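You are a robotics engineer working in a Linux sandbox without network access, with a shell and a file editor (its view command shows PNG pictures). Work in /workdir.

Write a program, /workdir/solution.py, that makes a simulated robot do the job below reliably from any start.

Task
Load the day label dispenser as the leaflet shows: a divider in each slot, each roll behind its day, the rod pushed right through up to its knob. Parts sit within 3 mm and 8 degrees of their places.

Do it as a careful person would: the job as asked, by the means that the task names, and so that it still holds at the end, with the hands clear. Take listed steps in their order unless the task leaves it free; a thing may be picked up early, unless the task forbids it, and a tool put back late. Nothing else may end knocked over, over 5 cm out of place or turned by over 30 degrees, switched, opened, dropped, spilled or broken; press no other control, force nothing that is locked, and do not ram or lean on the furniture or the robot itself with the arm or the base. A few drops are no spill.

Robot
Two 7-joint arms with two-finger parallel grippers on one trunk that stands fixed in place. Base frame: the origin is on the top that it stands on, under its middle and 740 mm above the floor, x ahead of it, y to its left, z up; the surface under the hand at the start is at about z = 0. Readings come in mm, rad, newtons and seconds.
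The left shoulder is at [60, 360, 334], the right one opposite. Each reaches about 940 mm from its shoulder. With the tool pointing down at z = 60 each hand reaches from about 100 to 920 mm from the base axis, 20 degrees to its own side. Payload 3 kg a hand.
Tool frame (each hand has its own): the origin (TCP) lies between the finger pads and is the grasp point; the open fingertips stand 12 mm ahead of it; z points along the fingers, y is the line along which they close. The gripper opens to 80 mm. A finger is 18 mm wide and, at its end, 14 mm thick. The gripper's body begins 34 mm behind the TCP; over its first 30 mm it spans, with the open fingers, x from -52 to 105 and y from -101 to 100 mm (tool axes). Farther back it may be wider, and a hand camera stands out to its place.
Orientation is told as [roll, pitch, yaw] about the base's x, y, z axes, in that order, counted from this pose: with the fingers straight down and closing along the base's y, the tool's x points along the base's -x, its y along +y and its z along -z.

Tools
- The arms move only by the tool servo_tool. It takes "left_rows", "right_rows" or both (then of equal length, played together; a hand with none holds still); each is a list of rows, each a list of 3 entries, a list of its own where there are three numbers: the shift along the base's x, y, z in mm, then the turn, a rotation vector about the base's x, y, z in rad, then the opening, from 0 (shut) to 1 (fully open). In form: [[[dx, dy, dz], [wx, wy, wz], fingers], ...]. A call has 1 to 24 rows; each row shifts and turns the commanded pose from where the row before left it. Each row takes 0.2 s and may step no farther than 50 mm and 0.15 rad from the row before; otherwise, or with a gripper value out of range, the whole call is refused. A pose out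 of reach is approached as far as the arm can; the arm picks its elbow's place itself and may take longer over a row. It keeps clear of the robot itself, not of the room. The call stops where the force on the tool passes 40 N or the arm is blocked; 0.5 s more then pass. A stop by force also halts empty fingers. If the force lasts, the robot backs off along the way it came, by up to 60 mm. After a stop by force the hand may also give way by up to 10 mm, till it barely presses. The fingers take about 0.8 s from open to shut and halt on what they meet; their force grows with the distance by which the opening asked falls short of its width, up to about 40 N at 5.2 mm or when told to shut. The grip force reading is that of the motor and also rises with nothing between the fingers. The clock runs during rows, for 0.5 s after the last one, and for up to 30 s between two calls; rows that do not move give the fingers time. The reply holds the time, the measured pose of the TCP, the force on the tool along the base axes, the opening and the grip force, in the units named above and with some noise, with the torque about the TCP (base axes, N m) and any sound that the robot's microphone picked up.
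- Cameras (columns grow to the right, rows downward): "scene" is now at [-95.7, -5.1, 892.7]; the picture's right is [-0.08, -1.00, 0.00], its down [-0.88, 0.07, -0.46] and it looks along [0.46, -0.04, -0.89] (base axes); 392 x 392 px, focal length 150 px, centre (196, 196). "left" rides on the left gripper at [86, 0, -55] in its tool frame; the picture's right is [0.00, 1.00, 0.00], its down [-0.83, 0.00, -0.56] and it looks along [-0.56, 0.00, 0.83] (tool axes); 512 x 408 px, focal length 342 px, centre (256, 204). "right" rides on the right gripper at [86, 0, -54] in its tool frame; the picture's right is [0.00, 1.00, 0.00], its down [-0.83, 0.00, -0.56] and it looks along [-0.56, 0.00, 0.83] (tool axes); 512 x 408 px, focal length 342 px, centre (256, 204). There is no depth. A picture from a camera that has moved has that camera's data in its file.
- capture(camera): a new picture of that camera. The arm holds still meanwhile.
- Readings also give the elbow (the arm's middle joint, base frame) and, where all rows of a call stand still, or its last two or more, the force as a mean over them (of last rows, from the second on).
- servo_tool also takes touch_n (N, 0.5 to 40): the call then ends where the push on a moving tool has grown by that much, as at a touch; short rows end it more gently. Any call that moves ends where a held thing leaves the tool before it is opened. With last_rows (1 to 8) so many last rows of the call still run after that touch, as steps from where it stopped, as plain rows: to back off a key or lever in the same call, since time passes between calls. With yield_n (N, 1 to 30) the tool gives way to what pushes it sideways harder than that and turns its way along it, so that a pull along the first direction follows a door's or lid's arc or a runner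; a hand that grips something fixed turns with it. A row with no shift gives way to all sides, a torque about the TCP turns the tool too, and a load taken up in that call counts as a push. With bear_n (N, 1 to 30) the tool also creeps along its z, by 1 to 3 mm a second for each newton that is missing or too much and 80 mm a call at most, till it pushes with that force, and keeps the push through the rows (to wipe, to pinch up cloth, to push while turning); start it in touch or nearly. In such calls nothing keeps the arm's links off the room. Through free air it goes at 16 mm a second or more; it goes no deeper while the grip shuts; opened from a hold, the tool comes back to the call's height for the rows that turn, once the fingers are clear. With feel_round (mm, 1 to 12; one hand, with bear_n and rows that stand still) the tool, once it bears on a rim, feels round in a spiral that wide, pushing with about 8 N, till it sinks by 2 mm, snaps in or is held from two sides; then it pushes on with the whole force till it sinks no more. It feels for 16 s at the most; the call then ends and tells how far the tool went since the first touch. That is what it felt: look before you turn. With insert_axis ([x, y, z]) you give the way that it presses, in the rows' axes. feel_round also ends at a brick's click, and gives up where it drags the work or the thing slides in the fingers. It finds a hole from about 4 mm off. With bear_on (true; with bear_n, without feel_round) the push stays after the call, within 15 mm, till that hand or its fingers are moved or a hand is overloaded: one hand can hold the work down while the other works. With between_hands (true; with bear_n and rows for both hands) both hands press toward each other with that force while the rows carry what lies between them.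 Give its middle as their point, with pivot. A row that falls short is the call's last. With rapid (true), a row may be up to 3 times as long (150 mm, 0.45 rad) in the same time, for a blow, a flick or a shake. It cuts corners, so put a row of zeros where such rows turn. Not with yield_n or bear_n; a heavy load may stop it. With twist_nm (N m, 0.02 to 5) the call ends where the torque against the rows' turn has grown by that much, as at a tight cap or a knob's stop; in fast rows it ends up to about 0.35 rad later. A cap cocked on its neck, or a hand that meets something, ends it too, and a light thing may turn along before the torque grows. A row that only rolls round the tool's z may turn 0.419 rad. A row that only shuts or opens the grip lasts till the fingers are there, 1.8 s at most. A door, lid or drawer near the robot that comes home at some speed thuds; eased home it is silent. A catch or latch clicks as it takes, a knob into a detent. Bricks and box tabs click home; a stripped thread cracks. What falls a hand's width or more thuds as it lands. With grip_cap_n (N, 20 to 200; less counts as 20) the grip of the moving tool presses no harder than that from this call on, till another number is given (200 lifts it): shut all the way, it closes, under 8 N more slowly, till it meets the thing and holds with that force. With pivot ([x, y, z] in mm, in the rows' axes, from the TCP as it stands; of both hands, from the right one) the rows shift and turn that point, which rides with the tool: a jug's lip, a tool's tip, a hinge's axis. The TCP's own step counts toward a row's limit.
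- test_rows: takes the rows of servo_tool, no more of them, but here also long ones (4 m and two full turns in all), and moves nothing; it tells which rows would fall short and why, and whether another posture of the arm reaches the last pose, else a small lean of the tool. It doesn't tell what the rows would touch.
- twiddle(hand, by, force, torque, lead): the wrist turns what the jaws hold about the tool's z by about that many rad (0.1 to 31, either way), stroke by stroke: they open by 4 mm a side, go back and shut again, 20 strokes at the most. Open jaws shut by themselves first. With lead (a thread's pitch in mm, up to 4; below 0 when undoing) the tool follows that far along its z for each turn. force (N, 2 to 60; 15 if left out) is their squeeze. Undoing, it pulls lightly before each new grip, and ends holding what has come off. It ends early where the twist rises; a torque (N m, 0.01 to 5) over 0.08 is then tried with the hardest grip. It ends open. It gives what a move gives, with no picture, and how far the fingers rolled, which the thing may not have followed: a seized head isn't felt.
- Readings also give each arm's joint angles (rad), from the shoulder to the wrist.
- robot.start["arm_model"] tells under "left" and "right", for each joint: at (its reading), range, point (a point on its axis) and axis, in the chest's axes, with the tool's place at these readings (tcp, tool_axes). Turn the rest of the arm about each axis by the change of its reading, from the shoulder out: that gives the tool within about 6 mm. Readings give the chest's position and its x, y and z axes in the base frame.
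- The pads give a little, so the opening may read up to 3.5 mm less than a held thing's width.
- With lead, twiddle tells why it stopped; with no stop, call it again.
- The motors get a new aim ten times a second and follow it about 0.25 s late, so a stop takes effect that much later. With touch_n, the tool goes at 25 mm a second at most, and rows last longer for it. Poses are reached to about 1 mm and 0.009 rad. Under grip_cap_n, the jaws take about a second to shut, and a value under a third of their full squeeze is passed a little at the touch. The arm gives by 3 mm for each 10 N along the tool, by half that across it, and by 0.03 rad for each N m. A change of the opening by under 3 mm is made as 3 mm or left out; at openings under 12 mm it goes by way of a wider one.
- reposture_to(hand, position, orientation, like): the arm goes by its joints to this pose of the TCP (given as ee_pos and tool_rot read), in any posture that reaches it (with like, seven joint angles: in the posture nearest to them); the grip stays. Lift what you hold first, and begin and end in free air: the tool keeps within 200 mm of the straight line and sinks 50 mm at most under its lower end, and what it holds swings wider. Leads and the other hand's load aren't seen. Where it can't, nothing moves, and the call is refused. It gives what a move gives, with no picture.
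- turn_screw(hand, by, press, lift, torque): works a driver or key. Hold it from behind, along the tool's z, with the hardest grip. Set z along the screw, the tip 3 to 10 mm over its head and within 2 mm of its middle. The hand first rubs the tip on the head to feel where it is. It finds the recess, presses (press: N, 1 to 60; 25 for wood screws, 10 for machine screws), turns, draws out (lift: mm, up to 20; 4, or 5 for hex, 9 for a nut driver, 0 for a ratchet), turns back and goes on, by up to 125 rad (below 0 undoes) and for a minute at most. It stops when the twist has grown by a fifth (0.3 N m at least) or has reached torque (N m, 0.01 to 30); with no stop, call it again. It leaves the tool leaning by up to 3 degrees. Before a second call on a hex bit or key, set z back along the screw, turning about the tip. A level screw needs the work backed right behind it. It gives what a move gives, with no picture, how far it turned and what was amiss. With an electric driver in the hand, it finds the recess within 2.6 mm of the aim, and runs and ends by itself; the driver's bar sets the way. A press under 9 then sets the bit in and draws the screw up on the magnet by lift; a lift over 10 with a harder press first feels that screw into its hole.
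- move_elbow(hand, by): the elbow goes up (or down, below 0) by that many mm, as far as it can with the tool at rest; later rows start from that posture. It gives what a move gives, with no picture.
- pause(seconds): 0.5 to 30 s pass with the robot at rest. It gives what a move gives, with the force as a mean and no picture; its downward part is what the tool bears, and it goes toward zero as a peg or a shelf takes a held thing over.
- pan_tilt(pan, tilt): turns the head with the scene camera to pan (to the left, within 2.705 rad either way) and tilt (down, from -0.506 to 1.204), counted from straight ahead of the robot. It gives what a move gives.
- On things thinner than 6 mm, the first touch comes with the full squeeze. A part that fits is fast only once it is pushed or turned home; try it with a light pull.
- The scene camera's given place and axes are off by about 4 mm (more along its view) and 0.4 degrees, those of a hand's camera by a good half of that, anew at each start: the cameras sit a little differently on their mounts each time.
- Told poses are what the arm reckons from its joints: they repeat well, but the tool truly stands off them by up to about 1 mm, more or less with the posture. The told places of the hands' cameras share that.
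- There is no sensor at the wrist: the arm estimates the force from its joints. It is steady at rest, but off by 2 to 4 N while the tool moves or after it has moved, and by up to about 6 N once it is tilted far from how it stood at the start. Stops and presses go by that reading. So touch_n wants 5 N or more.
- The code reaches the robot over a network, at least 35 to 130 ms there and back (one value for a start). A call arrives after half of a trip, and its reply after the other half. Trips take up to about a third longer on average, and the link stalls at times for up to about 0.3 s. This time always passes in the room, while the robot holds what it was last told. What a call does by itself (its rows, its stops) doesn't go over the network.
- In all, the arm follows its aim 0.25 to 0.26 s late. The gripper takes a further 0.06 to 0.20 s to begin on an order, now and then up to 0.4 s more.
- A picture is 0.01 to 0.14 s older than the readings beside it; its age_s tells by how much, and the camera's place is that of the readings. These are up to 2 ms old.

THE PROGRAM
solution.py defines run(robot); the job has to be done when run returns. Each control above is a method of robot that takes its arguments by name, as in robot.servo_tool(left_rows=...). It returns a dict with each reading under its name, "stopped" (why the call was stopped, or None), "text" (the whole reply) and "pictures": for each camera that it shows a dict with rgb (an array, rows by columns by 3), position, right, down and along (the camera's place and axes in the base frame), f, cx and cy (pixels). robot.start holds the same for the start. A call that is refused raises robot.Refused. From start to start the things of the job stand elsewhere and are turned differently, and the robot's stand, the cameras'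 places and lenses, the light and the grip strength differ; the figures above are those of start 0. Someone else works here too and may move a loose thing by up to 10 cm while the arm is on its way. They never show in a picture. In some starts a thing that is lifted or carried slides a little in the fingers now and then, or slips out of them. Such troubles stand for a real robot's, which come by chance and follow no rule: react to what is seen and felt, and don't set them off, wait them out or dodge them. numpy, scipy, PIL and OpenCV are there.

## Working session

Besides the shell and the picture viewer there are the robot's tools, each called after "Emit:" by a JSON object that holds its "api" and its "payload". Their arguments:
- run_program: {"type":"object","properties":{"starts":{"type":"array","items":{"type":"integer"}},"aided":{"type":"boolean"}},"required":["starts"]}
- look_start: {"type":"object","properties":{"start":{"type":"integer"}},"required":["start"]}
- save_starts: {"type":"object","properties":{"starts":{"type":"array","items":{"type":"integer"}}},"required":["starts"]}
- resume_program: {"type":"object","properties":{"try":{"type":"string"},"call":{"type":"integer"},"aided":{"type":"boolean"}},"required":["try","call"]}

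Start 0 reads:
time_s: 0.0
left_ee_pos: [634.6, 178.7, 258.2]
left_tool_rot: [0.0, 0.0, 0.001]
left_force: [0.0, 0.0, 0.0]
left_ft_torque: [0.0, 0.0, 0.0]
left_gripper_width: 80.0
left_grip_force: 0.0
left_joint angles: [0.215, 0.237, 0.096, 1.955, -0.028, 0.949, 0.325]
left_elbow: [209.3, 318.9, 622.0]
right_ee_pos: [553.0, -343.6, 252.6]
right_tool_rot: [-0.001, 0.0, 0.002]
right_force: [0.0, 0.0, 0.0]
right_ft_torque: [0.0, 0.0, 0.0]
right_gripper_width: 80.0
right_grip_force: 0.0
right_joint angles: [0.031, -0.058, 0.002, 2.36, 0.0, 0.84, 0.033]
right_elbow: [124.1, -357.9, 654.1]
chest position: [0.2, 0.1, 334.1]
chest axes: [[1.0, 0.0, 0.0], [0.0, 1.0, 0.0], [0.0, 0.0, 1.0]]
head pan, tilt: [-0.079, 1.089]
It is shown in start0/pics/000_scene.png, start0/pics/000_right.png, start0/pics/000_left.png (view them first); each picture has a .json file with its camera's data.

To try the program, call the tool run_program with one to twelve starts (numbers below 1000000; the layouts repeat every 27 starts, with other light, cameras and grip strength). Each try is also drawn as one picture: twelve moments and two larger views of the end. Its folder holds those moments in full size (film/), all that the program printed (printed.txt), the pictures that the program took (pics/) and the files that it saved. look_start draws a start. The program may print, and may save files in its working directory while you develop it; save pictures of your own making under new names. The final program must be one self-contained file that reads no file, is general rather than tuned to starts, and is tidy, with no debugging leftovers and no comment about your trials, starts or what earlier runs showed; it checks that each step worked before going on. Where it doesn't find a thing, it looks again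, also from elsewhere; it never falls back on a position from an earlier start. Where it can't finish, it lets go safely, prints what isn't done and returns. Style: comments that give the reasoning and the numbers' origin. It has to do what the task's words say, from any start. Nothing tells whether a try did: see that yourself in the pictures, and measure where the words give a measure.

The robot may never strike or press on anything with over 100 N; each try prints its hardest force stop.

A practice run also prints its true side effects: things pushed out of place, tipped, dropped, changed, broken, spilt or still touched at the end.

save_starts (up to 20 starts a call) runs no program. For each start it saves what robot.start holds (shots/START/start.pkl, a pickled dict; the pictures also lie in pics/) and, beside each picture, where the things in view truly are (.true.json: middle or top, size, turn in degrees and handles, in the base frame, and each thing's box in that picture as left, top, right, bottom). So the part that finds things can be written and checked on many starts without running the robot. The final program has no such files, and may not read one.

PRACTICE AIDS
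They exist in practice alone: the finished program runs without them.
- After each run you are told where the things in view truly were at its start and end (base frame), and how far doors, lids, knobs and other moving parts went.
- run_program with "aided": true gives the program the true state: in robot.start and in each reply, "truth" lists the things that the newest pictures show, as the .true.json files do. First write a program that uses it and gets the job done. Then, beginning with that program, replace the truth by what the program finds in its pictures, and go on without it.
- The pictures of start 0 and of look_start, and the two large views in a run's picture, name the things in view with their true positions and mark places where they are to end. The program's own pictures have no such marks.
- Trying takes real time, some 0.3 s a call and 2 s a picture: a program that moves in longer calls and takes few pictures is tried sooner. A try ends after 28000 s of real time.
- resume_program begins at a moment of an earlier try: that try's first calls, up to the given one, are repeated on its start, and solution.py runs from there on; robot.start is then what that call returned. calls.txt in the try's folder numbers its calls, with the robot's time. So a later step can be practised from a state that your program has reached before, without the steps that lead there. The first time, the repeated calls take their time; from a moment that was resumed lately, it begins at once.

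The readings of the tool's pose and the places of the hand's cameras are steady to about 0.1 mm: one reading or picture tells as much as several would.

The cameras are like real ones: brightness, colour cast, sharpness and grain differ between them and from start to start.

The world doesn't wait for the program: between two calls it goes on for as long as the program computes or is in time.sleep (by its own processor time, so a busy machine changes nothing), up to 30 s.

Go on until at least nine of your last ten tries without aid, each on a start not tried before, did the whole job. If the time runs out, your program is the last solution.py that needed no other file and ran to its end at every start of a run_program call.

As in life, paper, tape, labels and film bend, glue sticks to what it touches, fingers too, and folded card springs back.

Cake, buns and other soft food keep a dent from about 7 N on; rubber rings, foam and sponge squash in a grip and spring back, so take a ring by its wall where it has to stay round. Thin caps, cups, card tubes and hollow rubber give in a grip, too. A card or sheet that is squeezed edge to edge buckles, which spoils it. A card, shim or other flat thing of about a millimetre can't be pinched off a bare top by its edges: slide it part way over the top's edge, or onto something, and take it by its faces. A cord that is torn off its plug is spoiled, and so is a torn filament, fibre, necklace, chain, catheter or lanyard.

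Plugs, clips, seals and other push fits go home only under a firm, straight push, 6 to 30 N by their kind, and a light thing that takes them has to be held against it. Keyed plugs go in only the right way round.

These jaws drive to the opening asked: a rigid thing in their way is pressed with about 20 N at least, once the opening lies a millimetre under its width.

```bash
cd /workdir; ls -laR . | head -50; cat start0/pics/*.json; nproc; python3 -c "import cv2, scipy, numpy; print(cv2.__version__, scipy.__version__, numpy.__version__)"
```

```text
.:
total 16
drwxr-xr-x  4 agent agent 4096 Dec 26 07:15 .
drwxr-xr-x 22 root  root  4096 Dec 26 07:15 ..
drwxr-xr-x  2 agent agent 4096 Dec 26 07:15 pics
drwxr-xr-x  3 agent agent 4096 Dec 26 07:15 start0

./pics:
total 8
drwxr-xr-x 2 agent agent 4096 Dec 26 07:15 .
drwxr-xr-x 4 agent agent 4096 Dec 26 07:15 ..

./start0:
total 12
drwxr-xr-x 3 agent agent 4096 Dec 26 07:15 .
drwxr-xr-x 4 agent agent 4096 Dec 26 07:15 ..
drwxr-xr-x 2 agent agent 4096 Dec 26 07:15 pics

./start0/pics:
total 720
drwxr-xr-x 2 agent agent   4096 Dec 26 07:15 .
drwxr-xr-x 3 agent agent   4096 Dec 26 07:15 ..
-rw-r--r-- 1 agent agent    190 Jan  1  1970 000_left.json
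-rw-r--r-- 1 agent agent 239962 Jan  1  1970 000_left.png
-rw-r--r-- 1 agent agent    193 Jan  1  1970 000_right.json
-rw-r--r-- 1 agent agent 264400 Jan  1  1970 000_right.png
-rw-r--r-- 1 agent agent    194 Jan  1  1970 000_scene.json
-rw-r--r-- 1 agent agent 207526 Jan  1  1970 000_scene.png
{"position": [549.7, 177.5, 311.1], "right": [-0.0, 1.0, 0.0003], "down": [0.8277, -0.0001, 0.5612], "along": [0.5612, 0.0003, -0.8277], "f": 341.9, "cx": 256.0, "cy": 204.0, "age_s": 0.026}{"position": [467.3, -344.0, 308.0], "right": [-0.0012, 1.0, -0.0001], "down": [0.8273, 0.001, 0.5619], "along": [0.5619, 0.0006, -0.8273], "f": 341.9, "cx": 256.0, "cy": 204.0, "age_s": 0.045}{"position": [-95.7, -5.1, 892.7], "right": [-0.0787, -0.9969, 0.0], "down": [-0.8831, 0.0697, -0.464], "along": [0.4625, -0.0365, -0.8859], "f": 150.5, "cx": 196.0, "cy": 196.0, "age_s": 0.049}2
4.12.0 1.16.1 2.3.5
```

View /workdir/start0/pics/000_scene.png

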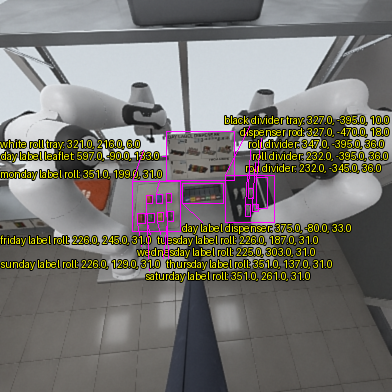

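View /workdir/start0/pics/000_right.png

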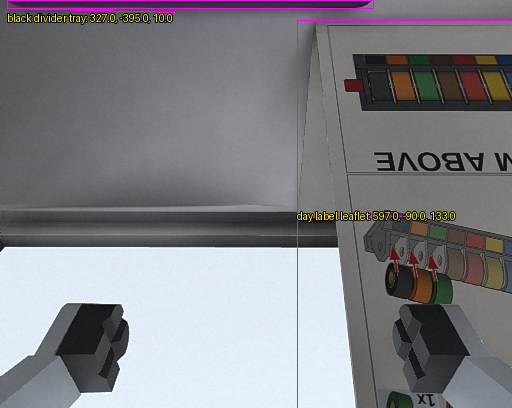

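View /workdir/start0/pics/000_left.png

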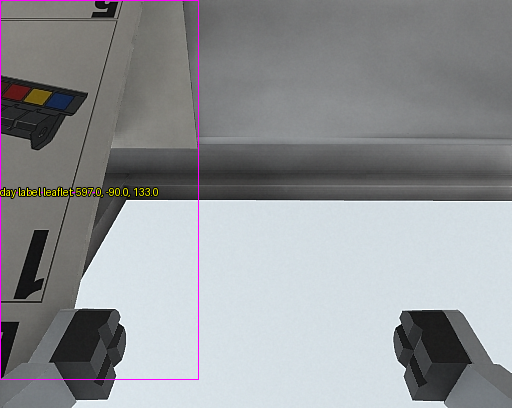

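Emit:
{"api": "save_starts", "payload": {"starts": [0,1,2,3,4,5,6,7,8,9,10,11,12,13]}}

```text
shots/0: start.pkl, pics/000_scene.true.json, pics/000_right.true.json, pics/000_left.true.json
shots/1: start.pkl, pics/000_scene.true.json, pics/000_right.true.json, pics/000_left.true.json
shots/2: start.pkl, pics/000_scene.true.json, pics/000_right.true.json, pics/000_left.true.json
shots/3: start.pkl, pics/000_scene.true.json, pics/000_right.true.json, pics/000_left.true.json
shots/4: start.pkl, pics/000_scene.true.json, pics/000_right.true.json, pics/000_left.true.json
shots/5: start.pkl, pics/000_scene.true.json, pics/000_right.true.json, pics/000_left.true.json
shots/6: start.pkl, pics/000_scene.true.json, pics/000_right.true.json, pics/000_left.true.json
shots/7: start.pkl, pics/000_scene.true.json, pics/000_right.true.json, pics/000_left.true.json
shots/8: start.pkl, pics/000_scene.true.json, pics/000_right.true.json, pics/000_left.true.json
shots/9: start.pkl, pics/000_scene.true.json, pics/000_right.true.json, pics/000_left.true.json
shots/10: start.pkl, pics/000_scene.true.json, pics/000_right.true.json, pics/000_left.true.json
shots/11: start.pkl, pics/000_scene.true.json, pics/000_right.true.json, pics/000_left.true.json
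shots/12: start.pkl, pics/000_scene.true.json, pics/000_right.true.json, pics/000_left.true.json
shots/13: start.pkl, pics/000_scene.true.json, pics/000_right.true.json, pics/000_left.true.json
```

Emit:
{"api": "look_start", "payload": {"start": 1}}

```text
time_s: 0.0
left_ee_pos: [644.1, 152.6, 290.5]
left_tool_rot: [0.0, -0.002, 0.001]
left_force: [0.0, 0.0, 0.0]
left_ft_torque: [0.0, 0.0, 0.0]
left_gripper_width: 80.0
left_grip_force: 0.0
left_joint angles: [0.236, 0.253, 0.113, 1.848, -0.033, 1.042, 0.363]
left_elbow: [212.0, 313.9, 620.1]
right_ee_pos: [499.6, -305.0, 332.7]
right_tool_rot: [0.0, 0.0, -0.004]
right_force: [0.0, 0.0, 0.0]
right_ft_torque: [0.0, 0.0, 0.0]
right_gripper_width: 80.0
right_grip_force: 0.0
right_joint angles: [0.04, -0.314, 0.079, 2.407, 0.028, 1.049, 0.105]
right_elbow: [40.1, -354.1, 660.0]
chest position: [0.0, 0.0, 334.0]
chest axes: [[1.0, 0.0004, 0.0], [-0.0004, 1.0, 0.0], [0.0, 0.0, 1.0]]
head pan, tilt: [-0.152, 1.122]
pictures: runs/002_start1/pics/000_scene.png, runs/002_start1/pics/000_right.png, runs/002_start1/pics/000_left.png
```

```bash
cd /workdir; cat shots/0/pics/000_scene.true.json; echo; python3 -c "
import pickle
s=pickle.load(open('shots/0/start.pkl','rb'))
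for k,v in s.items():
    if k=='pictures':
        for c,p in v.items(): print(c,{a:(b if a!='rgb' else b.shape) for a,b in p.items()})
    else: print(k,v)
"
```

```text
{"time_s": 0.0, "things": [{"name": "day label dispenser", "centre": [375.0, -80.0, 33.0], "size": [260.0, 107.0, 66.0], "yaw": -88.0, "tilt": 0, "foot_top_z": [0.0, 66.0], "box": [182, 183, 223, 203]}, {"name": "monday label roll", "centre": [351.0, 199.0, 31.0], "size": [26.0, 53.0, 53.0], "yaw": -90.0, "tilt": 0, "foot_top_z": [4.0, 57.0], "box": [156, 194, 162, 203]}, {"name": "tuesday label roll", "centre": [226.0, 187.0, 31.0], "size": [26.0, 53.0, 53.0], "yaw": -90.0, "tilt": 0, "foot_top_z": [4.0, 57.0], "box": [157, 212, 163, 221]}, {"name": "wednesday label roll", "centre": [225.0, 303.0, 31.0], "size": [26.0, 53.0, 53.0], "yaw": -90.0, "tilt": 0, "foot_top_z": [4.0, 57.0], "box": [137, 213, 145, 223]}, {"name": "thursday label roll", "centre": [351.0, 137.0, 31.0], "size": [26.0, 53.0, 53.0], "yaw": -90.0, "tilt": 0, "foot_top_z": [4.0, 57.0], "box": [166, 193, 171, 202]}, {"name": "friday label roll", "centre": [226.0, 245.0, 31.0], "size": [26.0, 53.0, 53.0], "yaw": -90.0, "tilt": 0, "foot_top_z": [4.0, 57.0], "box": [147, 213, 154, 222]}, {"name": "saturday label roll", "centre": [351.0, 261.0, 31.0], "size": [26.0, 53.0, 53.0], "yaw": -90.0, "tilt": 0, "foot_top_z": [4.0, 57.0], "box": [146, 195, 152, 203]}, {"name": "sunday label roll", "centre": [226.0, 129.0, 31.0], "size": [26.0, 53.0, 53.0], "yaw": -90.0, "tilt": 0, "foot_top_z": [4.0, 57.0], "box": [167, 211, 173, 221]}, {"name": "roll divider", "centre": [232.0, -345.0, 36.0], "size": [3.0, 66.0, 64.0], "yaw": -90.0, "tilt": 0, "foot_top_z": [4.0, 68.0], "box": [245, 204, 250, 216]}, {"name": "roll divider", "centre": [232.0, -395.0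, 36.0], "size": [3.0, 66.0, 64.0], "yaw": -90.0, "tilt": 0, "foot_top_z": [4.0, 68.0], "box": [252, 204, 258, 211]}, {"name": "roll divider", "centre": [347.0, -395.0, 36.0], "size": [3.0, 66.0, 64.0], "yaw": -90.0, "tilt": 0, "foot_top_z": [4.0, 68.0], "box": [248, 188, 253, 198]}, {"name": "dispenser rod", "centre": [327.0, -470.0, 18.0], "size": [282.0, 24.0, 24.0], "yaw": 180.0, "tilt": 0, "foot_top_z": [6.0, 30.0], "box": [256, 177, 267, 208]}, {"name": "day label leaflet", "centre": [597.0, -90.0, 133.0], "size": [420.0, 193.0, 265.0], "yaw": -90.0, "tilt": 0, "foot_top_z": [0.0, 265.0], "box": [166, 131, 234, 180]}, {"name": "black divider tray", "centre": [327.0, -395.0, 10.0], "size": [280.0, 330.0, 19.0], "yaw": -90.0, "tilt": 0, "foot_top_z": [0.0, 19.0], "box": [225, 175, 274, 222]}, {"name": "white roll tray", "centre": [321.0, 216.0, 6.0], "size": [280.0, 330.0, 12.0], "yaw": -90.0, "tilt": 0, "foot_top_z": [0.0, 12.0], "box": [132, 181, 180, 231]}]}
stopped None
text time_s: 0.0
left_ee_pos: [634.6, 178.7, 258.2]
left_tool_rot: [0.0, 0.0, 0.001]
left_force: [0.0, 0.0, 0.0]
left_ft_torque: [0.0, 0.0, 0.0]
left_gripper_width: 80.0
left_grip_force: 0.0
left_joint angles: [0.215, 0.237, 0.096, 1.955, -0.028, 0.949, 0.325]
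left_elbow: [209.3, 318.9, 622.0]
right_ee_pos: [553.0, -343.6, 252.6]
right_tool_rot: [-0.001, 0.0, 0.002]
right_force: [0.0, 0.0, 0.0]
right_ft_torque: [0.0, 0.0, 0.0]
right_gripper_width: 80.0
right_grip_force: 0.0
right_joint angles: [0.031, -0.058, 0.002, 2.36, 0.0, 0.84, 0.033]
right_elbow: [124.1, -357.9, 654.1]
chest position: [0.2, 0.1, 334.1]
chest axes: [[1.0, 0.0, 0.0], [0.0, 1.0, 0.0], [0.0, 0.0, 1.0]]
head pan, tilt: [-0.079, 1.089]
time_s 0.0
left_ee_pos [634.6, 178.7, 258.2]
left_tool_rot [0.0, 0.0, 0.001]
left_force [0.0, 0.0, 0.0]
left_ft_torque [0.0, 0.0, 0.0]
left_gripper_width 80.0
left_grip_force 0.0
left_joint angles [0.215, 0.237, 0.096, 1.955, -0.028, 0.949, 0.325]
left_elbow [209.3, 318.9, 622.0]
right_ee_pos [553.0, -343.6, 252.6]
right_tool_rot [-0.001, 0.0, 0.002]
right_force [0.0, 0.0, 0.0]
right_ft_torque [0.0, 0.0, 0.0]
right_gripper_width 80.0
right_grip_force 0.0
right_joint angles [0.031, -0.058, 0.002, 2.36, 0.0, 0.84, 0.033]
right_elbow [124.1, -357.9, 654.1]
chest position [0.2, 0.1, 334.1]
chest axes [[1.0, 0.0, 0.0], [0.0, 1.0, 0.0], [0.0, 0.0, 1.0]]
head pan, tilt [-0.079, 1.089]
scene {'position': array([-95.7,  -5.1, 892.7]), 'right': array([-0.0787, -0.9969,  0.    ]), 'down': array([-0.8831,  0.0697, -0.464 ]), 'along': array([ 0.4625, -0.0365, -0.8859]), 'f': 150.5, 'cx': 196.0, 'cy': 196.0, 'age_s': 0.049, 'rgb': (392, 392, 3)}
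right {'position': array([ 467.3, -344. ,  308. ]), 'right': array([-1.2e-03,  1.0e+00, -1.0e-04]), 'down': array([0.8273, 0.001 , 0.5619]), 'along': array([ 5.619e-01,  6.000e-04, -8.273e-01]), 'f': 341.9, 'cx': 256.0, 'cy': 204.0, 'age_s': 0.045, 'rgb': (408, 512, 3)}
left {'position': array([549.7, 177.5, 311.1]), 'right': array([-0.e+00,  1.e+00,  3.e-04]), 'down': array([ 8.277e-01, -1.000e-04,  5.612e-01]), 'along': array([ 5.612e-01,  3.000e-04, -8.277e-01]), 'f': 341.9, 'cx': 256.0, 'cy': 204.0, 'age_s': 0.026, 'rgb': (408, 512, 3)}
arm_model {'left': {'at': [0.21555, 0.23789, 0.09547, 1.95512, -0.0281, 0.95016, 0.32463], 'range': [[-2.86234, 2.86234], [-1.72788, 1.72788], [-2.86234, 2.86234], [0.10472, 3.03687], [-2.86234, 2.86234], [-0.57596, 3.12414], [-3.64774, 2.07694]], 'point': [[60.0, 360.0, 0.0], [60.0, 360.0, 0.0], [132.7, 344.1, 307.1], [209.0, 319.3, 287.8], [551.3, 206.6, 131.5], [551.3, 206.6, 131.5], [634.6, 178.6, 24.5]], 'axis': [[0.0, 0.0, -1.0], [0.2139, 0.9769, 0.0], [-0.2301, 0.0504, -0.9719], [0.3034, 0.9526, -0.0225], [-0.771, 0.2593, 0.5817], [0.319, 0.9478, 0.0004], [0.0002, -0.0004, 1.0]], 'slides': [False, False, False, False, False, False, False], 'tcp': [634.6, 178.7, -75.5], 'tool_axes': [[-1.0, 0.0001, 0.0002], [0.0001, 1.0, 0.0004], [-0.0002, 0.0004, -1.0]]}, 'right': {'at': [0.03176, -0.05777, 0.00157, 2.35916, -0.00017, 0.84003, 0.03246], 'range': [[-2.86234, 2.86234], [-1.72788, 1.72788], [-2.86234, 2.86234], [0.10472, 3.03687], [-2.86234, 2.86234], [-0.57596, 3.12414], [-3.64774, 2.07694]], 'point': [[60.0, -360.0, 0.0], [60.0, -360.0, 0.0], [41.7, -360.6, 315.5], [124.1, -357.8, 320.3], [464.9, -346.5, 125.5], [464.9, -346.5, 125.5], [552.9, -343.6, 18.5]], 'axis': [[0.0, 0.0, 1.0], [-0.0317, 0.9995, 0.0], [-0.0578, -0.0018, 0.9983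], [-0.0332, 0.9994, -0.0001], [0.7444, 0.0247, -0.6673], [-0.0333, 0.9994, -0.0002], [0.0003, -0.0001, -1.0]], 'slides': [False, False, False, False, False, False, False], 'tcp': [552.9, -343.6, -81.5], 'tool_axes': [[-1.0, -0.0009, -0.0003], [-0.0009, 1.0, -0.0001], [0.0003, -0.0001, -1.0]]}}
```

```bash
cd /workdir; python3 -c "
from PIL import Image
ims=[Image.open(f'shots/{i}/pics/000_scene.png').crop((100,90,300,270)).resize((500,450),Image.LANCZOS) for i in range(12)]
W=Image.new('RGB',(2000,1350))
for i,m in enumerate(ims): W.paste(m,((i%4)*500,(i//4)*450))
W.save('/tmp/m.png')
"
```

```text
(no output)
```

View /tmp/m.png

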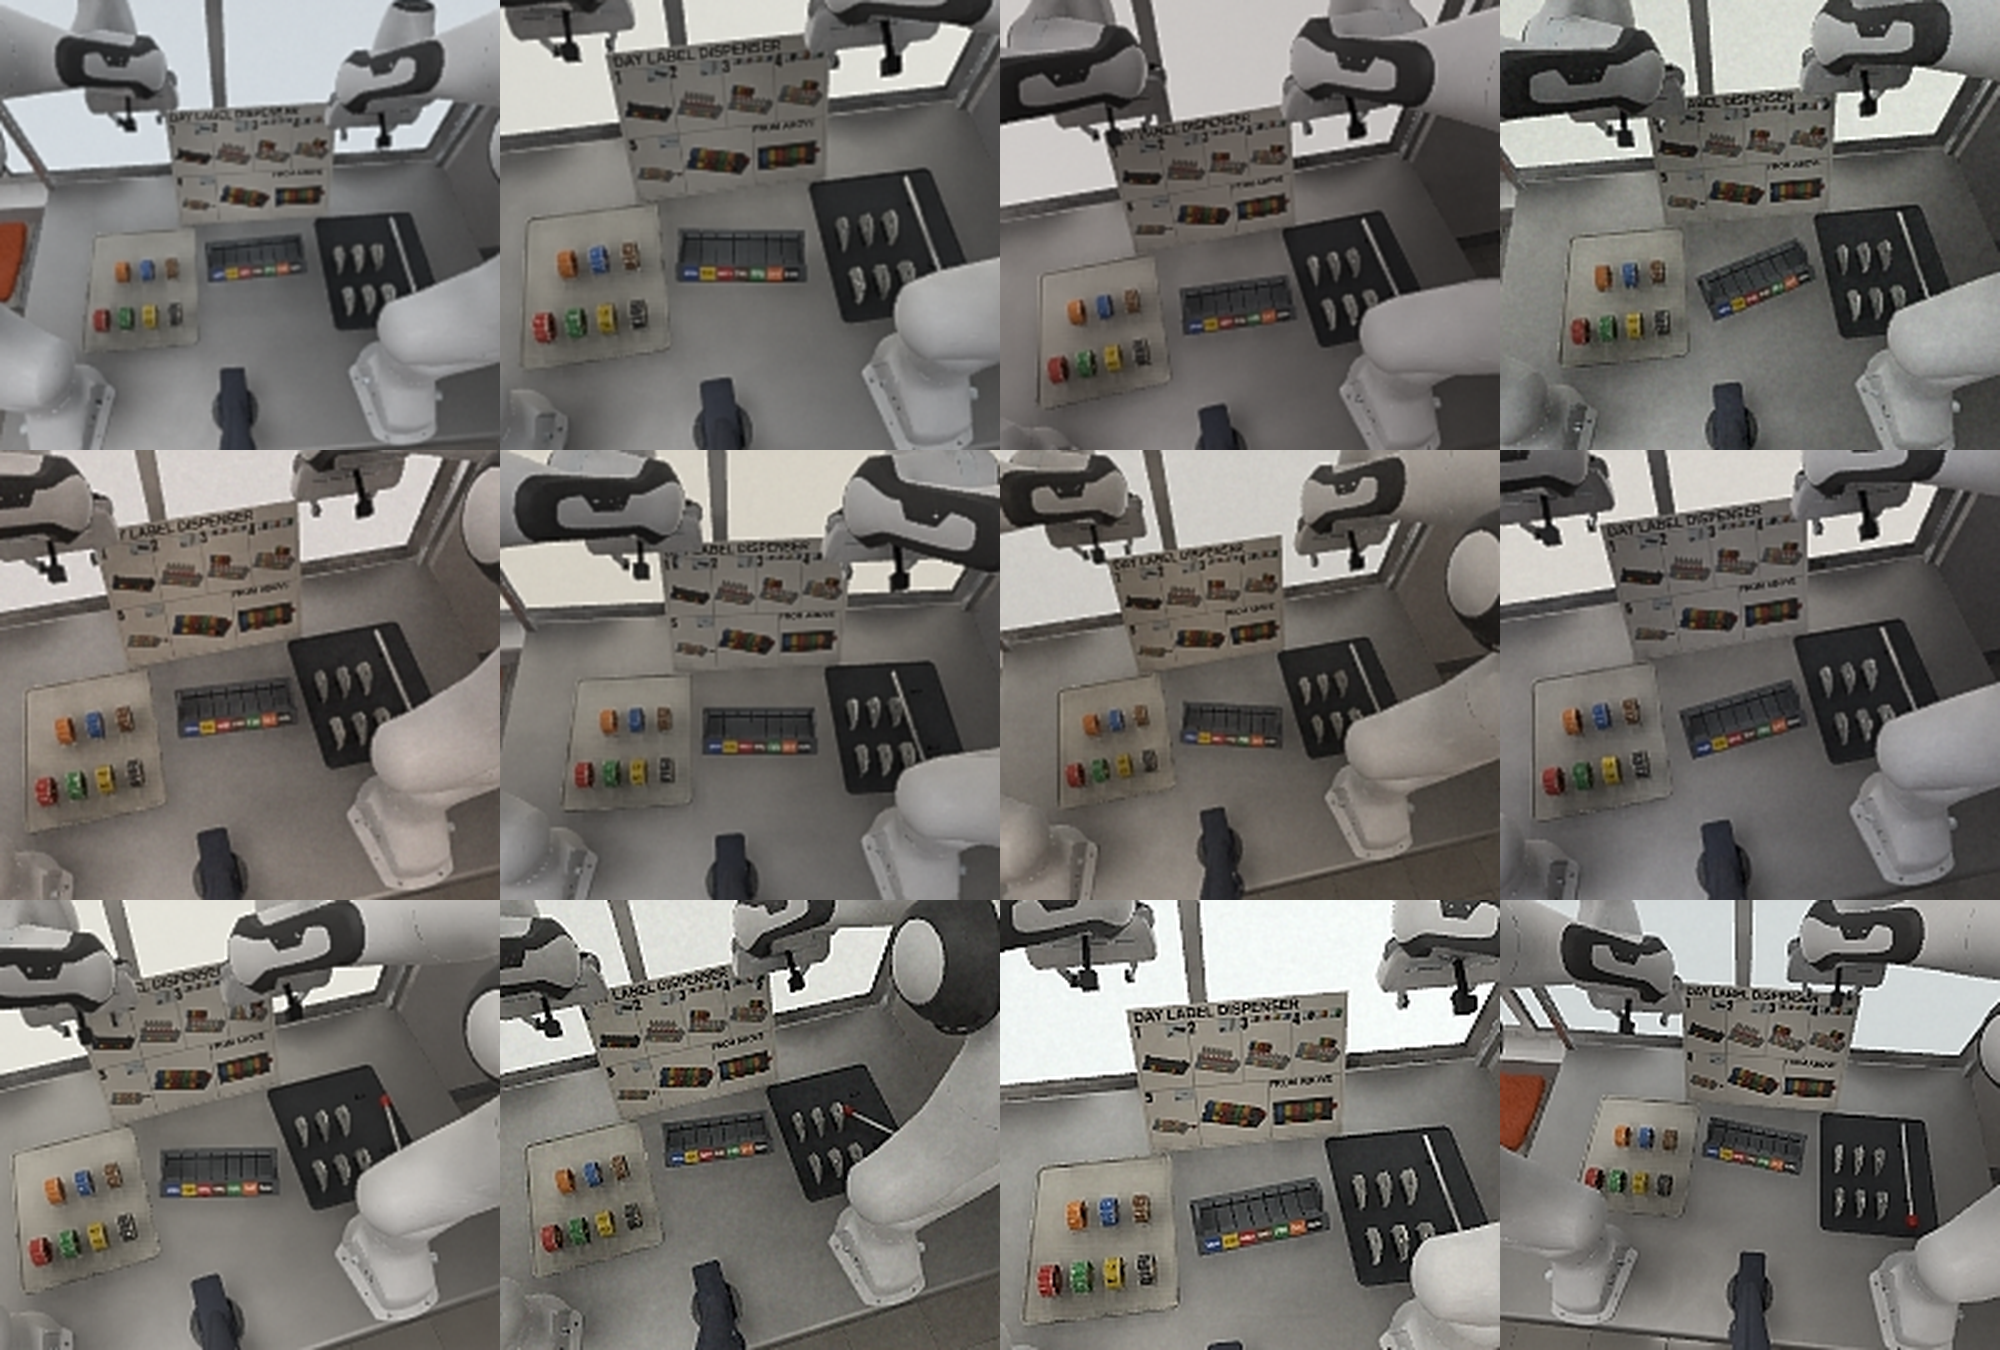

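Emit:
{"api": "save_starts", "payload": {"starts": [14,15,16,17,18,19,20,21,22,23,24,25,26,27,28,32,36]}}

```text
shots/14: start.pkl, pics/000_scene.true.json, pics/000_right.true.json, pics/000_left.true.json
shots/15: start.pkl, pics/000_scene.true.json, pics/000_right.true.json, pics/000_left.true.json
shots/16: start.pkl, pics/000_scene.true.json, pics/000_right.true.json, pics/000_left.true.json
shots/17: start.pkl, pics/000_scene.true.json, pics/000_right.true.json, pics/000_left.true.json
shots/18: start.pkl, pics/000_scene.true.json, pics/000_right.true.json, pics/000_left.true.json
shots/19: start.pkl, pics/000_scene.true.json, pics/000_right.true.json, pics/000_left.true.json
shots/20: start.pkl, pics/000_scene.true.json, pics/000_right.true.json, pics/000_left.true.json
shots/21: start.pkl, pics/000_scene.true.json, pics/000_right.true.json, pics/000_left.true.json
shots/22: start.pkl, pics/000_scene.true.json, pics/000_right.true.json, pics/000_left.true.json
shots/23: start.pkl, pics/000_scene.true.json, pics/000_right.true.json, pics/000_left.true.json
shots/24: start.pkl, pics/000_scene.true.json, pics/000_right.true.json, pics/000_left.true.json
shots/25: start.pkl, pics/000_scene.true.json, pics/000_right.true.json, pics/000_left.true.json
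shots/26: start.pkl, pics/000_scene.true.json, pics/000_right.true.json, pics/000_left.true.json
shots/27: start.pkl, pics/000_scene.true.json, pics/000_right.true.json, pics/000_left.true.json
shots/28: start.pkl, pics/000_scene.true.json, pics/000_right.true.json, pics/000_left.true.json
shots/32: start.pkl, pics/000_scene.true.json, pics/000_right.true.json, pics/000_left.true.json
shots/36: start.pkl, pics/000_scene.true.json, pics/000_right.true.json, pics/000_left.true.json
```

```bash
cd /workdir; python3 -c "
import json,pickle,glob,os
for i in sorted(int(os.path.basename(p)) for p in glob.glob('shots/*')):
    t=json.load(open(f'shots/{i}/pics/000_scene.true.json'))['things']
    s=pickle.load(open(f'shots/{i}/start.pkl','rb'))
    d={}
    for x in t: d.setdefault(x['name'],[]).append(x)
    def f(n):
        return ' '.join('%4d %4d %3d y%4d t%d'%(*x['centre'],x['yaw'],x['tilt']) for x in d.get(n,[])[:1])
    print(i,'| D',f('day label dispenser'),'| rod',f('dispenser rod'),'| BT',f('black divider tray'),'| WT',f('white roll tray'),'| L',f('day label leaflet'),'| mon',f('monday label roll'), round(s['pictures']['scene']['f']), round(s['pictures']['left']['f']),s['pictures']['scene']['rgb'].shape,s['pictures']['left']['rgb'].shape)
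"
```

```text
0 | D  375  -80  33 y -88 t0 | rod  327 -470  18 y 180 t0 | BT  327 -395  10 y -90 t0 | WT  321  216   6 y -90 t0 | L  597  -90 133 y -90 t0 | mon  351  199  31 y -90 t0 150 342 (392, 392, 3) (408, 512, 3)
1 | D  333  -83  33 y -99 t0 | rod  327 -470  18 y-180 t0 | BT  | WT  | L  597  -90 133 y -90 t0 | mon  357  198  31 y -90 t0 192 342 (392, 392, 3) (408, 512, 3)
2 | D  304  -99  33 y -94 t0 | rod  327 -470  18 y 180 t0 | BT  327 -395  10 y -90 t0 | WT  | L  597  -90 133 y -90 t0 | mon  357  198  31 y -90 t0 167 342 (392, 392, 3) (408, 512, 3)
3 | D  324  -90  33 y -72 t0 | rod  327 -470  18 y 180 t0 | BT  | WT  327  215   6 y -90 t0 | L  597  -90 133 y -90 t0 | mon  357  198  31 y -90 t0 167 342 (392, 392, 3) (408, 512, 3)
4 | D  342 -101  33 y -95 t0 | rod  327 -470  18 y 180 t0 | BT  | WT  327  215   6 y -90 t0 | L  597  -90 133 y -90 t0 | mon  357  198  31 y -90 t0 180 342 (392, 392, 3) (408, 512, 3)
5 | D  321  -80  33 y -94 t0 | rod  323 -432  13 y-177 t2 | BT  | WT  | L  597  -90 133 y -90 t0 | mon  357  198  31 y -90 t0 170 342 (392, 392, 3) (408, 512, 3)
6 | D  291  -86  33 y-105 t0 | rod  327 -470  18 y-180 t0 | BT  327 -395  10 y -90 t0 | WT  327  215   6 y -90 t0 | L  598  -75 133 y -90 t0 | mon  357  198  31 y -90 t0 149 342 (392, 392, 3) (408, 512, 3)
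7 | D  300  -98  33 y -84 t0 | rod  327 -470  18 y 180 t0 | BT  | WT  | L  597  -90 133 y -90 t0 | mon  357  198  31 y -90 t0 177 342 (392, 392, 3) (408, 512, 3)
8 | D  306  -88  33 y-105 t0 | rod  243 -493  17 y -11 t0 | BT  | WT  | L  597  -90 133 y -90 t0 | mon  357  198  31 y -90 t0 176 342 (392, 392, 3) (408, 512, 3)
9 | D  377 -100  33 y -98 t0 | rod  265 -518  17 y  43 t0 | BT  327 -395  10 y -90 t0 | WT  327  215   6 y -90 t0 | L  597  -90 133 y -90 t0 | mon  357  198  31 y -90 t0 165 342 (392, 392, 3) (408, 512, 3)
10 | D  323  -91  33 y -85 t0 | rod  327 -470  18 y-180 t0 | BT  | WT  | L  597  -90 133 y -90 t0 | mon  357  198  31 y -90 t0 199 342 (392, 392, 3) (408, 512, 3)
11 | D  369   18  33 y -97 t0 | rod  327 -370  18 y 180 t0 | BT  327 -295  10 y -90 t0 | WT  327  315   6 y -90 t0 | L  597   10 133 y -90 t0 | mon  357  298  31 y -90 t0 151 342 (392, 392, 3) (408, 512, 3)
12 | D  360  -76  33 y -88 t0 | rod  327 -470  18 y-180 t0 | BT  | WT  | L  597  -90 133 y -90 t0 | mon  357  198  31 y -90 t0 177 342 (392, 392, 3) (408, 512, 3)
13 | D  330  -93  33 y-109 t0 | rod  327 -470  18 y 180 t0 | BT  327 -395  10 y -90 t0 | WT  | L  597  -90 133 y -90 t0 | mon  336  202  31 y -91 t0 148 342 (392, 392, 3) (408, 512, 3)
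14 | D  330  -98  33 y -82 t0 | rod  243 -517  17 y  15 t0 | BT  | WT  | L  597  -90 133 y -90 t0 | mon  357  198  31 y -90 t0 194 342 (392, 392, 3) (408, 512, 3)
15 | D  349   -6  33 y -92 t0 | rod  327 -370  18 y 180 t0 | BT  | WT  311  319   6 y -92 t0 | L  597   10 133 y -90 t0 | mon  340  301  31 y -92 t0 165 342 (392, 392, 3) (408, 512, 3)
16 | D  373  -83  33 y -87 t0 | rod  327 -470  18 y 180 t0 | BT  327 -395  10 y -90 t0 | WT  327  215   6 y -90 t0 | L  597  -90 133 y -90 t0 | mon  357  198  31 y -90 t0 153 342 (392, 392, 3) (408, 512, 3)
17 | D  344  -88  33 y-105 t0 | rod  327 -470  18 y 180 t0 | BT  | WT  | L  597  -90 133 y -90 t0 | mon  357  198  31 y -90 t0 186 342 (392, 392, 3) (408, 512, 3)
18 | D  358  -74  33 y -88 t0 | rod  339 -518  17 y 160 t0 | BT  327 -395  10 y -90 t0 | WT  327  215   6 y -90 t0 | L  597  -90 133 y -90 t0 | mon  357  198  31 y -90 t0 157 342 (392, 392, 3) (408, 512, 3)
19 | D  367   11  33 y-101 t0 | rod  320 -413  14 y-164 t9 | BT  327 -295  10 y -90 t0 | WT  327  315   6 y -90 t0 | L  597   10 133 y -90 t0 | mon  357  298  31 y -90 t0 164 342 (392, 392, 3) (408, 512, 3)
20 | D  355  -89  33 y-107 t0 | rod  336 -532  17 y-162 t7 | BT  327 -395  10 y -90 t0 | WT  | L  | mon  357  198  31 y -90 t0 172 342 (392, 392, 3) (408, 512, 3)
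21 | D  297  -88  33 y -84 t0 | rod  327 -470  18 y-180 t0 | BT  327 -395  10 y -90 t0 | WT  327  215   6 y -90 t0 | L  597  -90 133 y -90 t0 | mon  357  198  31 y -90 t0 148 342 (392, 392, 3) (408, 512, 3)
22 | D  349  -73  33 y -92 t0 | rod  327 -470  18 y 180 t0 | BT  | WT  327  215   6 y -90 t0 | L  597  -90 133 y -90 t0 | mon  357  198  31 y -90 t0 160 342 (392, 392, 3) (408, 512, 3)
23 | D  311  -95  33 y -94 t0 | rod  327 -470  18 y-180 t0 | BT  | WT  | L  597  -90 133 y -90 t0 | mon  357  198  31 y -90 t0 193 342 (392, 392, 3) (408, 512, 3)
24 | D  341  -83  33 y -99 t0 | rod  327 -470  18 y 180 t0 | BT  327 -395  10 y -90 t0 | WT  327  215   6 y -90 t0 | L  597  -90 133 y -90 t0 | mon  357  198  31 y -90 t0 147 342 (392, 392, 3) (408, 512, 3)
25 | D  335  -96  33 y -95 t0 | rod  327 -470  18 y-180 t0 | BT  | WT  | L  597  -90 133 y -90 t0 | mon  357  198  31 y -90 t0 163 342 (392, 392, 3) (408, 512, 3)
26 | D  291  -96  33 y -85 t0 | rod  327 -470  18 y 180 t0 | BT  | WT  | L  597  -90 133 y -90 t0 | mon  357  198  31 y -90 t0 182 342 (392, 392, 3) (408, 512, 3)
27 | D  375  -80  33 y -88 t0 | rod  327 -470  18 y 180 t0 | BT  | WT  | L  597  -90 133 y -90 t0 | mon  351  199  31 y -90 t0 199 342 (392, 392, 3) (408, 512, 3)
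28 | D  333  -83  33 y -99 t0 | rod  327 -470  18 y-180 t0 | BT  327 -395  10 y -90 t0 | WT  | L  597  -90 133 y -90 t0 | mon  357  198  31 y -90 t0 166 342 (392, 392, 3) (408, 512, 3)
32 | D  321  -79  33 y -94 t0 | rod  323 -431  13 y-177 t2 | BT  327 -395  10 y -90 t0 | WT  | L  597  -90 133 y -90 t0 | mon  357  198  31 y -90 t0 162 342 (392, 392, 3) (408, 512, 3)
36 | D  377  -99  33 y -97 t0 | rod  265 -517  17 y  43 t0 | BT  327 -395  10 y -90 t0 | WT  327  215   6 y -90 t0 | L  597  -90 133 y -90 t0 | mon  357  198  31 y -90 t0 153 342 (392, 392, 3) (408, 512, 3)
```

```bash
mkdir -p /workdir/dev && cd /workdir && cat > dev/base.py <<'EOF'
import numpy as np, json, pickle
from scipy.spatial.transform import Rotation as Rot
R0 = np.diag([-1.0, 1.0, -1.0])
def rot(rpy):
    return Rot.from_euler('xyz', rpy).as_matrix() @ R0
class Bot:
    def __init__(s, robot):
        s.r = robot; s.last = robot.start; s.open = {'left':1.0,'right':1.0}; s.n=0
    def pos(s,h): return np.array(s.last[h+'_ee_pos'],float)
    def R(s,h): return rot(s.last[h+'_tool_rot'])
    def rows(s,h,p,R,op,n=None,step=45,ang=0.14):
        d=np.array(p,float)-s.pos(h); w=Rot.from_matrix(R@s.R(h).T).as_rotvec()
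        if n is None: n=int(max(1,np.ceil(np.linalg.norm(d)/step),np.ceil(np.linalg.norm(w)/ang)))
        return [[(d/n).tolist(),(w/n).tolist(),op]]*n
    def move(s,h,p,R=None,op=None,step=45,**kw):
        if R is None: R=s.R(h)
        if op is None: op=s.open[h]
        s.open[h]=op
        rows=s.rows(h,p,R,op,step=step)
        for i in range(0,len(rows),24):
            s.last=s.r.servo_tool(**{h+'_rows':rows[i:i+24]},**kw)
            if s.last['stopped']: print('STOP',s.last['stopped']); break
        print(h,'to',np.round(p,1),'got',s.pos(h),s.last[h+'_tool_rot'],'F',s.last[h+'_force'],'w',s.last[h+'_gripper_width'],'t',s.last['time_s'])
        return s.last
    def cap(s,c,name=None):
        r=s.r.capture(camera=c)
        p=r['pictures'][c]
        if name:
            pickle.dump({'pic':p,'truth':r.get('truth'),'read':{k:v for k,v in r.items() if k not in('pictures','truth')}},open(name+'.pkl','wb'))
        return r
EOF
cat dev/base.py > solution.py; cat >> solution.py <<'EOF'
def run(robot):
    b=Bot(robot)
    print(robot.start.get('truth'))
    r=b.move('left',[600,200,380])
    print(r['text']); print(r.keys(), r['pictures'].keys())
    b.move('right',[500,-340,380])
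    b.move('left',[400,216,250],rot([0,0,0])); b.cap('left','wt1')
    b.move('left',[280,216,200],rot([0,0,0])); b.cap('left','wt2')
    b.move('left',[250,216,120],rot([0,0,0])); r=b.cap('left','wt3')
    print(r['text']); print(r.keys())
    b.move('left',[300,300,300],rot([0,0,0]))
    b.move('right',[300,-400,250],rot([0,0,0])); b.cap('right','bt1')
    b.move('right',[250,-400,130],rot([0,0,0])); b.cap('right','bt2')
    b.move('right',[300,-250,140],rot([0,0,-1.3])); b.cap('right','bt3')
    b.move('right',[330,-80,250],rot([0,0,0])); b.cap('right','d1')
    b.move('right',[330,-80,130],rot([0,0,0])); b.cap('right','d2')
    b.move('right',[370,-80,130],rot([0,0.4,0])); b.cap('right','d3')
    b.move('right',[370,-180,130],rot([0,0,1.0])); b.cap('right','d4')
    b.move('right',[400,-90,220],rot([0,-0.6,0])); b.cap('right','l1')
    b.move('right',[450,0,220],rot([0,-0.6,0])); b.cap('right','l2')
    b.move('right',[450,-190,220],rot([0,-0.6,0])); b.cap('right','l3')
    b.move('right',[430,-190,130],rot([0,-0.6,0])); b.cap('right','l4')
    b.move('right',[430,0,130],rot([0,-0.6,0])); b.cap('right','l5')
    b.move('right',[300,-300,250],rot([0,0,0]))
    b.cap('scene','s1')
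EOF
```

```text
(no output)
```

Emit:
{"api": "run_program", "payload": {"starts": [0], "aided": true}}

```text
start 0: the program ran to its end; ended at 34 s after 35 calls; force stops 0; side effects: none; picture: runs/004_start0/film.png
truly, at the start (base frame, mm): day label dispenser middle [375.0, -80.0, 33.0], turned -88.0 degrees; monday label roll middle [351.0, 199.0, 31.0], turned -90.0 degrees; tuesday label roll middle [226.0, 187.0, 31.0], turned -90.0 degrees; wednesday label roll middle [225.0, 303.0, 31.0], turned -90.0 degrees; thursday label roll middle [351.0, 137.0, 31.0], turned -90.0 degrees; friday label roll middle [226.0, 245.0, 31.0], turned -90.0 degrees; saturday label roll middle [351.0, 261.0, 31.0], turned -90.0 degrees; sunday label roll middle [226.0, 129.0, 31.0], turned -90.0 degrees; roll divider middle [232.0, -345.0, 36.0], turned -90.0 degrees; roll divider middle [232.0, -395.0, 36.0], turned -90.0 degrees; roll divider middle [347.0, -395.0, 36.0], turned -90.0 degrees; dispenser rod middle [327.0, -470.0, 18.0], turned 180.0 degrees; day label leaflet middle [597.0, -90.0, 133.0], turned -90.0 degrees; black divider tray middle [327.0, -395.0, 10.0], turned -90.0 degrees; white roll tray middle [321.0, 216.0, 6.0], turned -90.0 degrees
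truly, at the end (base frame, mm): day label dispenser middle [375.0, -80.0, 33.0], turned -88.0 degrees; monday label roll middle [351.0, 199.0, 31.0], turned -90.0 degrees; tuesday label roll middle [226.0, 187.0, 31.0], turned -90.0 degrees; wednesday label roll middle [225.0, 303.0, 31.0], turned -90.0 degrees; thursday label roll middle [351.0, 137.0, 31.0], turned -90.0 degrees; friday label roll middle [226.0, 245.0, 31.0], turned -90.0 degrees; saturday label roll middle [351.0, 261.0, 31.0], turned -90.0 degrees; sunday label roll middle [226.0, 129.0, 31.0], turned -90.0 degrees; roll divider middle [232.0, -295.0, 36.0], turned -90.0 degrees; roll divider middle [232.0, -345.0, 36.0], turned -90.0 degrees; roll divider middle [232.0, -395.0, 36.0], turned -90.0 degrees; roll divider middle [347.0, -295.0, 36.0], turned -90.0 degrees; roll divider middle [347.0, -345.0, 36.0], turned -90.0 degrees; roll divider middle [347.0, -395.0, 36.0], turned -90.0 degrees; dispenser rod middle [327.0, -470.0, 18.0], turned 180.0 degrees; black divider tray middle [327.0, -395.0, 10.0], turned -90.0 degrees
, 334.1]
chest axes: [[1.0, 0.0, 0.0], [0.0, 1.0, 0.0], [0.0, 0.0, 1.0]]
head pan, tilt: [-0.079, 1.089]
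dict_keys(['stopped', 'text', 'time_s', 'left_ee_pos', 'left_tool_rot', 'left_force', 'left_ft_torque', 'left_gripper_width', 'left_grip_force', 'left_joint angles', 'left_elbow', 'right_ee_pos', 'right_tool_rot', 'right_force', 'right_ft_torque', 'right_gripper_width', 'right_grip_force', 'right_joint angles', 'right_elbow', "left joints allow a turn about the tool's z of", 'chest position', 'chest axes', 'head pan, tilt', 'truth', 'pictures']) dict_keys([])
right to [ 500 -340  380] got [ 499.5 -339.9  380.2] [0.0, -0.003, 0.0] F [1.8, 0.5, -1.5] w 80.0 t 2.6
left to [400 216 250] got [399.6 216.  249.9] [0.0, -0.002, 0.001] F [0.6, 1.5, -0.1] w 80.0 t 4.6
left to [280 216 200] got [280.6 216.  200.5] [0.002, 0.0, 0.001] F [0.6, 1.3, 0.6] w 80.0 t 6.8
left to [250 216 120] got [268.5 215.5 166.7] [0.0, 0.004, 0.0] F [-0.2, -2.3, 1.5] w 80.0 t 8.3
taken
dict_keys(['stopped', 'text', 'taken', 'truth', 'pictures'])
left to [300 300 300] got [299.8 300.6 299.6] [0.0, 0.002, -0.003] F [0.5, 0.5, -0.6] w 80.0 t 10.1
right to [ 300 -400  250] got [ 299.6 -399.6  249.6] [0.002, -0.002, -0.001] F [2.5, 0.6, -1.0] w 80.0 t 12.7
right to [ 250 -400  130] got [ 293.4 -400.4  233.8] [0.0, -0.002, 0.002] F [1.0, 0.6, -0.7] w 80.0 t 13.9
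right to [ 300 -250  140] got [ 293.3 -400.4  233.7] [0.0, 0.0, 0.0] F [1.1, 0.6, -0.8] w 80.0 t 14.8
right to [330 -80 250] got [ 293.3 -400.4  233.8] [0.0, 0.0, 0.0] F [1.1, 0.6, -0.7] w 80.0 t 15.8
right to [330 -80 130] got [ 293.3 -400.4  233.7] [0.0, 0.0, 0.0] F [1.1, 0.6, -0.7] w 80.0 t 16.8
right to [370 -80 130] got [369.9 -79.7 129.5] [-0.004, 0.4, 0.002] F [3.0, -0.7, -1.3] w 80.0 t 19.2
right to [ 370 -180  130] got [ 370.4 -179.6  130.9] [0.003, -0.003, 0.998] F [1.3, 0.5, -1.4] w 80.0 t 21.7
right to [400 -90 220] got [399.9 -89.5 220.2] [0.002, -0.597, -0.004] F [-0.8, -2.3, -0.4] w 80.0 t 24.3
right to [450   0 220] got [450.4  -0.5 219.3] [-0.003, -0.595, 0.002] F [0.3, -2.1, -0.3] w 80.0 t 25.7
right to [ 450 -190  220] got [ 449.5 -190.4  219.3] [0.007, -0.604, 0.0] F [1.0, -0.6, 1.0] w 80.0 t 27.5
right to [ 430 -190  130] got [ 430.1 -190.4  130.2] [-0.004, -0.606, 0.002] F [0.8, -0.2, 1.5] w 80.0 t 28.9
right to [430   0 130] got [430.1   0.9 129.9] [0.0, -0.594, -0.005] F [1.0, -2.2, 0.6] w 80.0 t 30.8
right to [ 300 -300  250] got [ 299.1 -300.   250.4] [0.005, -0.002, 0.004] F [0.6, 0.8, -1.0] w 80.0 t 33.3
```

```bash
cd /workdir; ls -R runs/004_start0; cat runs/004_start0/calls.txt | head -50; head -c 5000 runs/004_start0/printed.txt | tail -c 2500
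```

```text
runs/004_start0:
bt1.pkl
bt2.pkl
bt3.pkl
calls.txt
d1.pkl
d2.pkl
d3.pkl
d4.pkl
film
film.png
l1.pkl
l2.pkl
l3.pkl
l4.pkl
l5.pkl
pics
printed.txt
s1.pkl
solution.py
wt1.pkl
wt2.pkl
wt3.pkl

runs/004_start0/film:
00_0s.png
01_7s.png
02_7s.png
03_13s.png
04_19s.png
05_19s.png
06_24s.png
07_24s.png
08_31s.png
09_33s.png
10_33s.png
11_34s.png

runs/004_start0/pics:
000_left.json
000_left.png
000_right.json
000_right.png
000_scene.json
000_scene.png
004_left.json
004_left.png
007_left.json
007_left.png
009_left.json
009_left.png
013_right.json
013_right.png
015_right.json
015_right.png
017_right.json
017_right.png
019_right.json
019_right.png
021_right.json
021_right.png
024_right.json
024_right.png
026_right.json
026_right.png
029_right.json
029_right.png
031_right.json
031_right.png
033_right.json
033_right.png
035_right.json
035_right.png
038_right.json
038_right.png
040_scene.json
040_scene.png
1 1.2 s servo_tool
2 2.6 s servo_tool
3 4.6 s servo_tool
4 4.8 s capture
5 6.8 s servo_tool
6 6.9 s capture
7 8.3 s servo_tool
8 8.5 s capture
9 10.1 s servo_tool
10 12.7 s servo_tool
11 12.8 s capture
12 13.9 s servo_tool
13 14.0 s capture
14 14.8 s servo_tool
15 15.0 s capture
16 15.8 s servo_tool
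17 16.0 s capture
18 16.8 s servo_tool
19 17.0 s capture
20 19.2 s servo_tool
21 19.4 s capture
22 21.7 s servo_tool
23 21.9 s capture
24 24.3 s servo_tool
25 24.5 s capture
26 25.7 s servo_tool
27 25.8 s capture
28 27.5 s servo_tool
29 27.6 s capture
30 28.9 s servo_tool
31 29.0 s capture
32 30.8 s servo_tool
33 30.9 s capture
34 33.3 s servo_tool
35 33.5 s capture
, 0.29]
left_elbow: [143.2, 336.1, 649.0]
right_ee_pos: [553.1, -343.5, 252.6]
right_tool_rot: [-0.001, 0.0, 0.002]
right_force: [0.8, -0.4, -0.4]
right_ft_torque: [0.01, 0.18, -0.08]
right_gripper_width: 80.0
right_grip_force: 0.0
right_joint angles: [0.031, -0.058, 0.002, 2.36, 0.0, 0.84, 0.033]
right_elbow: [124.1, -357.9, 654.1]
left joints allow a turn about the tool's z of: [3.84, -1.745]
chest position: [0.2, 0.1, 334.1]
chest axes: [[1.0, 0.0, 0.0], [0.0, 1.0, 0.0], [0.0, 0.0, 1.0]]
head pan, tilt: [-0.079, 1.089]
dict_keys(['stopped', 'text', 'time_s', 'left_ee_pos', 'left_tool_rot', 'left_force', 'left_ft_torque', 'left_gripper_width', 'left_grip_force', 'left_joint angles', 'left_elbow', 'right_ee_pos', 'right_tool_rot', 'right_force', 'right_ft_torque', 'right_gripper_width', 'right_grip_force', 'right_joint angles', 'right_elbow', "left joints allow a turn about the tool's z of", 'chest position', 'chest axes', 'head pan, tilt', 'truth', 'pictures']) dict_keys([])
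right to [ 500 -340  380] got [ 499.5 -339.9  380.2] [0.0, -0.003, 0.0] F [1.8, 0.5, -1.5] w 80.0 t 2.6
left to [400 216 250] got [399.6 216.  249.9] [0.0, -0.002, 0.001] F [0.6, 1.5, -0.1] w 80.0 t 4.6
left to [280 216 200] got [280.6 216.  200.5] [0.002, 0.0, 0.001] F [0.6, 1.3, 0.6] w 80.0 t 6.8
left to [250 216 120] got [268.5 215.5 166.7] [0.0, 0.004, 0.0] F [-0.2, -2.3, 1.5] w 80.0 t 8.3
taken
dict_keys(['stopped', 'text', 'taken', 'truth', 'pictures'])
left to [300 300 300] got [299.8 300.6 299.6] [0.0, 0.002, -0.003] F [0.5, 0.5, -0.6] w 80.0 t 10.1
right to [ 300 -400  250] got [ 299.6 -399.6  249.6] [0.002, -0.002, -0.001] F [2.5, 0.6, -1.0] w 80.0 t 12.7
right to [ 250 -400  130] got [ 293.4 -400.4  233.8] [0.0, -0.002, 0.002] F [1.0, 0.6, -0.7] w 80.0 t 13.9
right to [ 300 -250  140] got [ 293.3 -400.4  233.7] [0.0, 0.0, 0.0] F [1.1, 0.6, -0.8] w 80.0 t 14.8
right to [330 -80 250] got [ 293.3 -400.4  233.8] [0.0, 0.0, 0.0] F [1.1, 0.6, -0.7] w 80.0 t 15.8
right to [330 -80 130] got [ 293.3 -400.4  233.7] [0.0, 0.0, 0.0] F [1.1, 0.6, -0.7] w 80.0 t 16.8
right to [370 -80 130] got [369.9 -79.7 129.5] [-0.004, 0.4, 0.002] F [3.0, -0.7, -1.3] w 80.0 t 19.2
right to [ 370 -180  130] got [ 370.4 -179.6  130.9] [0.003, -0.003, 0.998] F [1.3, 0.5, -1.4] w 80.0 t 21.7
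right to [400 -90 220] got [399.9 -89.5 220.2] [0.002, -0.597, -0.004] F [-0.8, -2.3, -0.4] w 80.0 t 24.3
right to [450   0 220] got [450.4  -0.5 219.3] [-0.003, -0.595, 0.002] F [0.3, -2.1, -0.3] w 80.0 t 25.7
right
```

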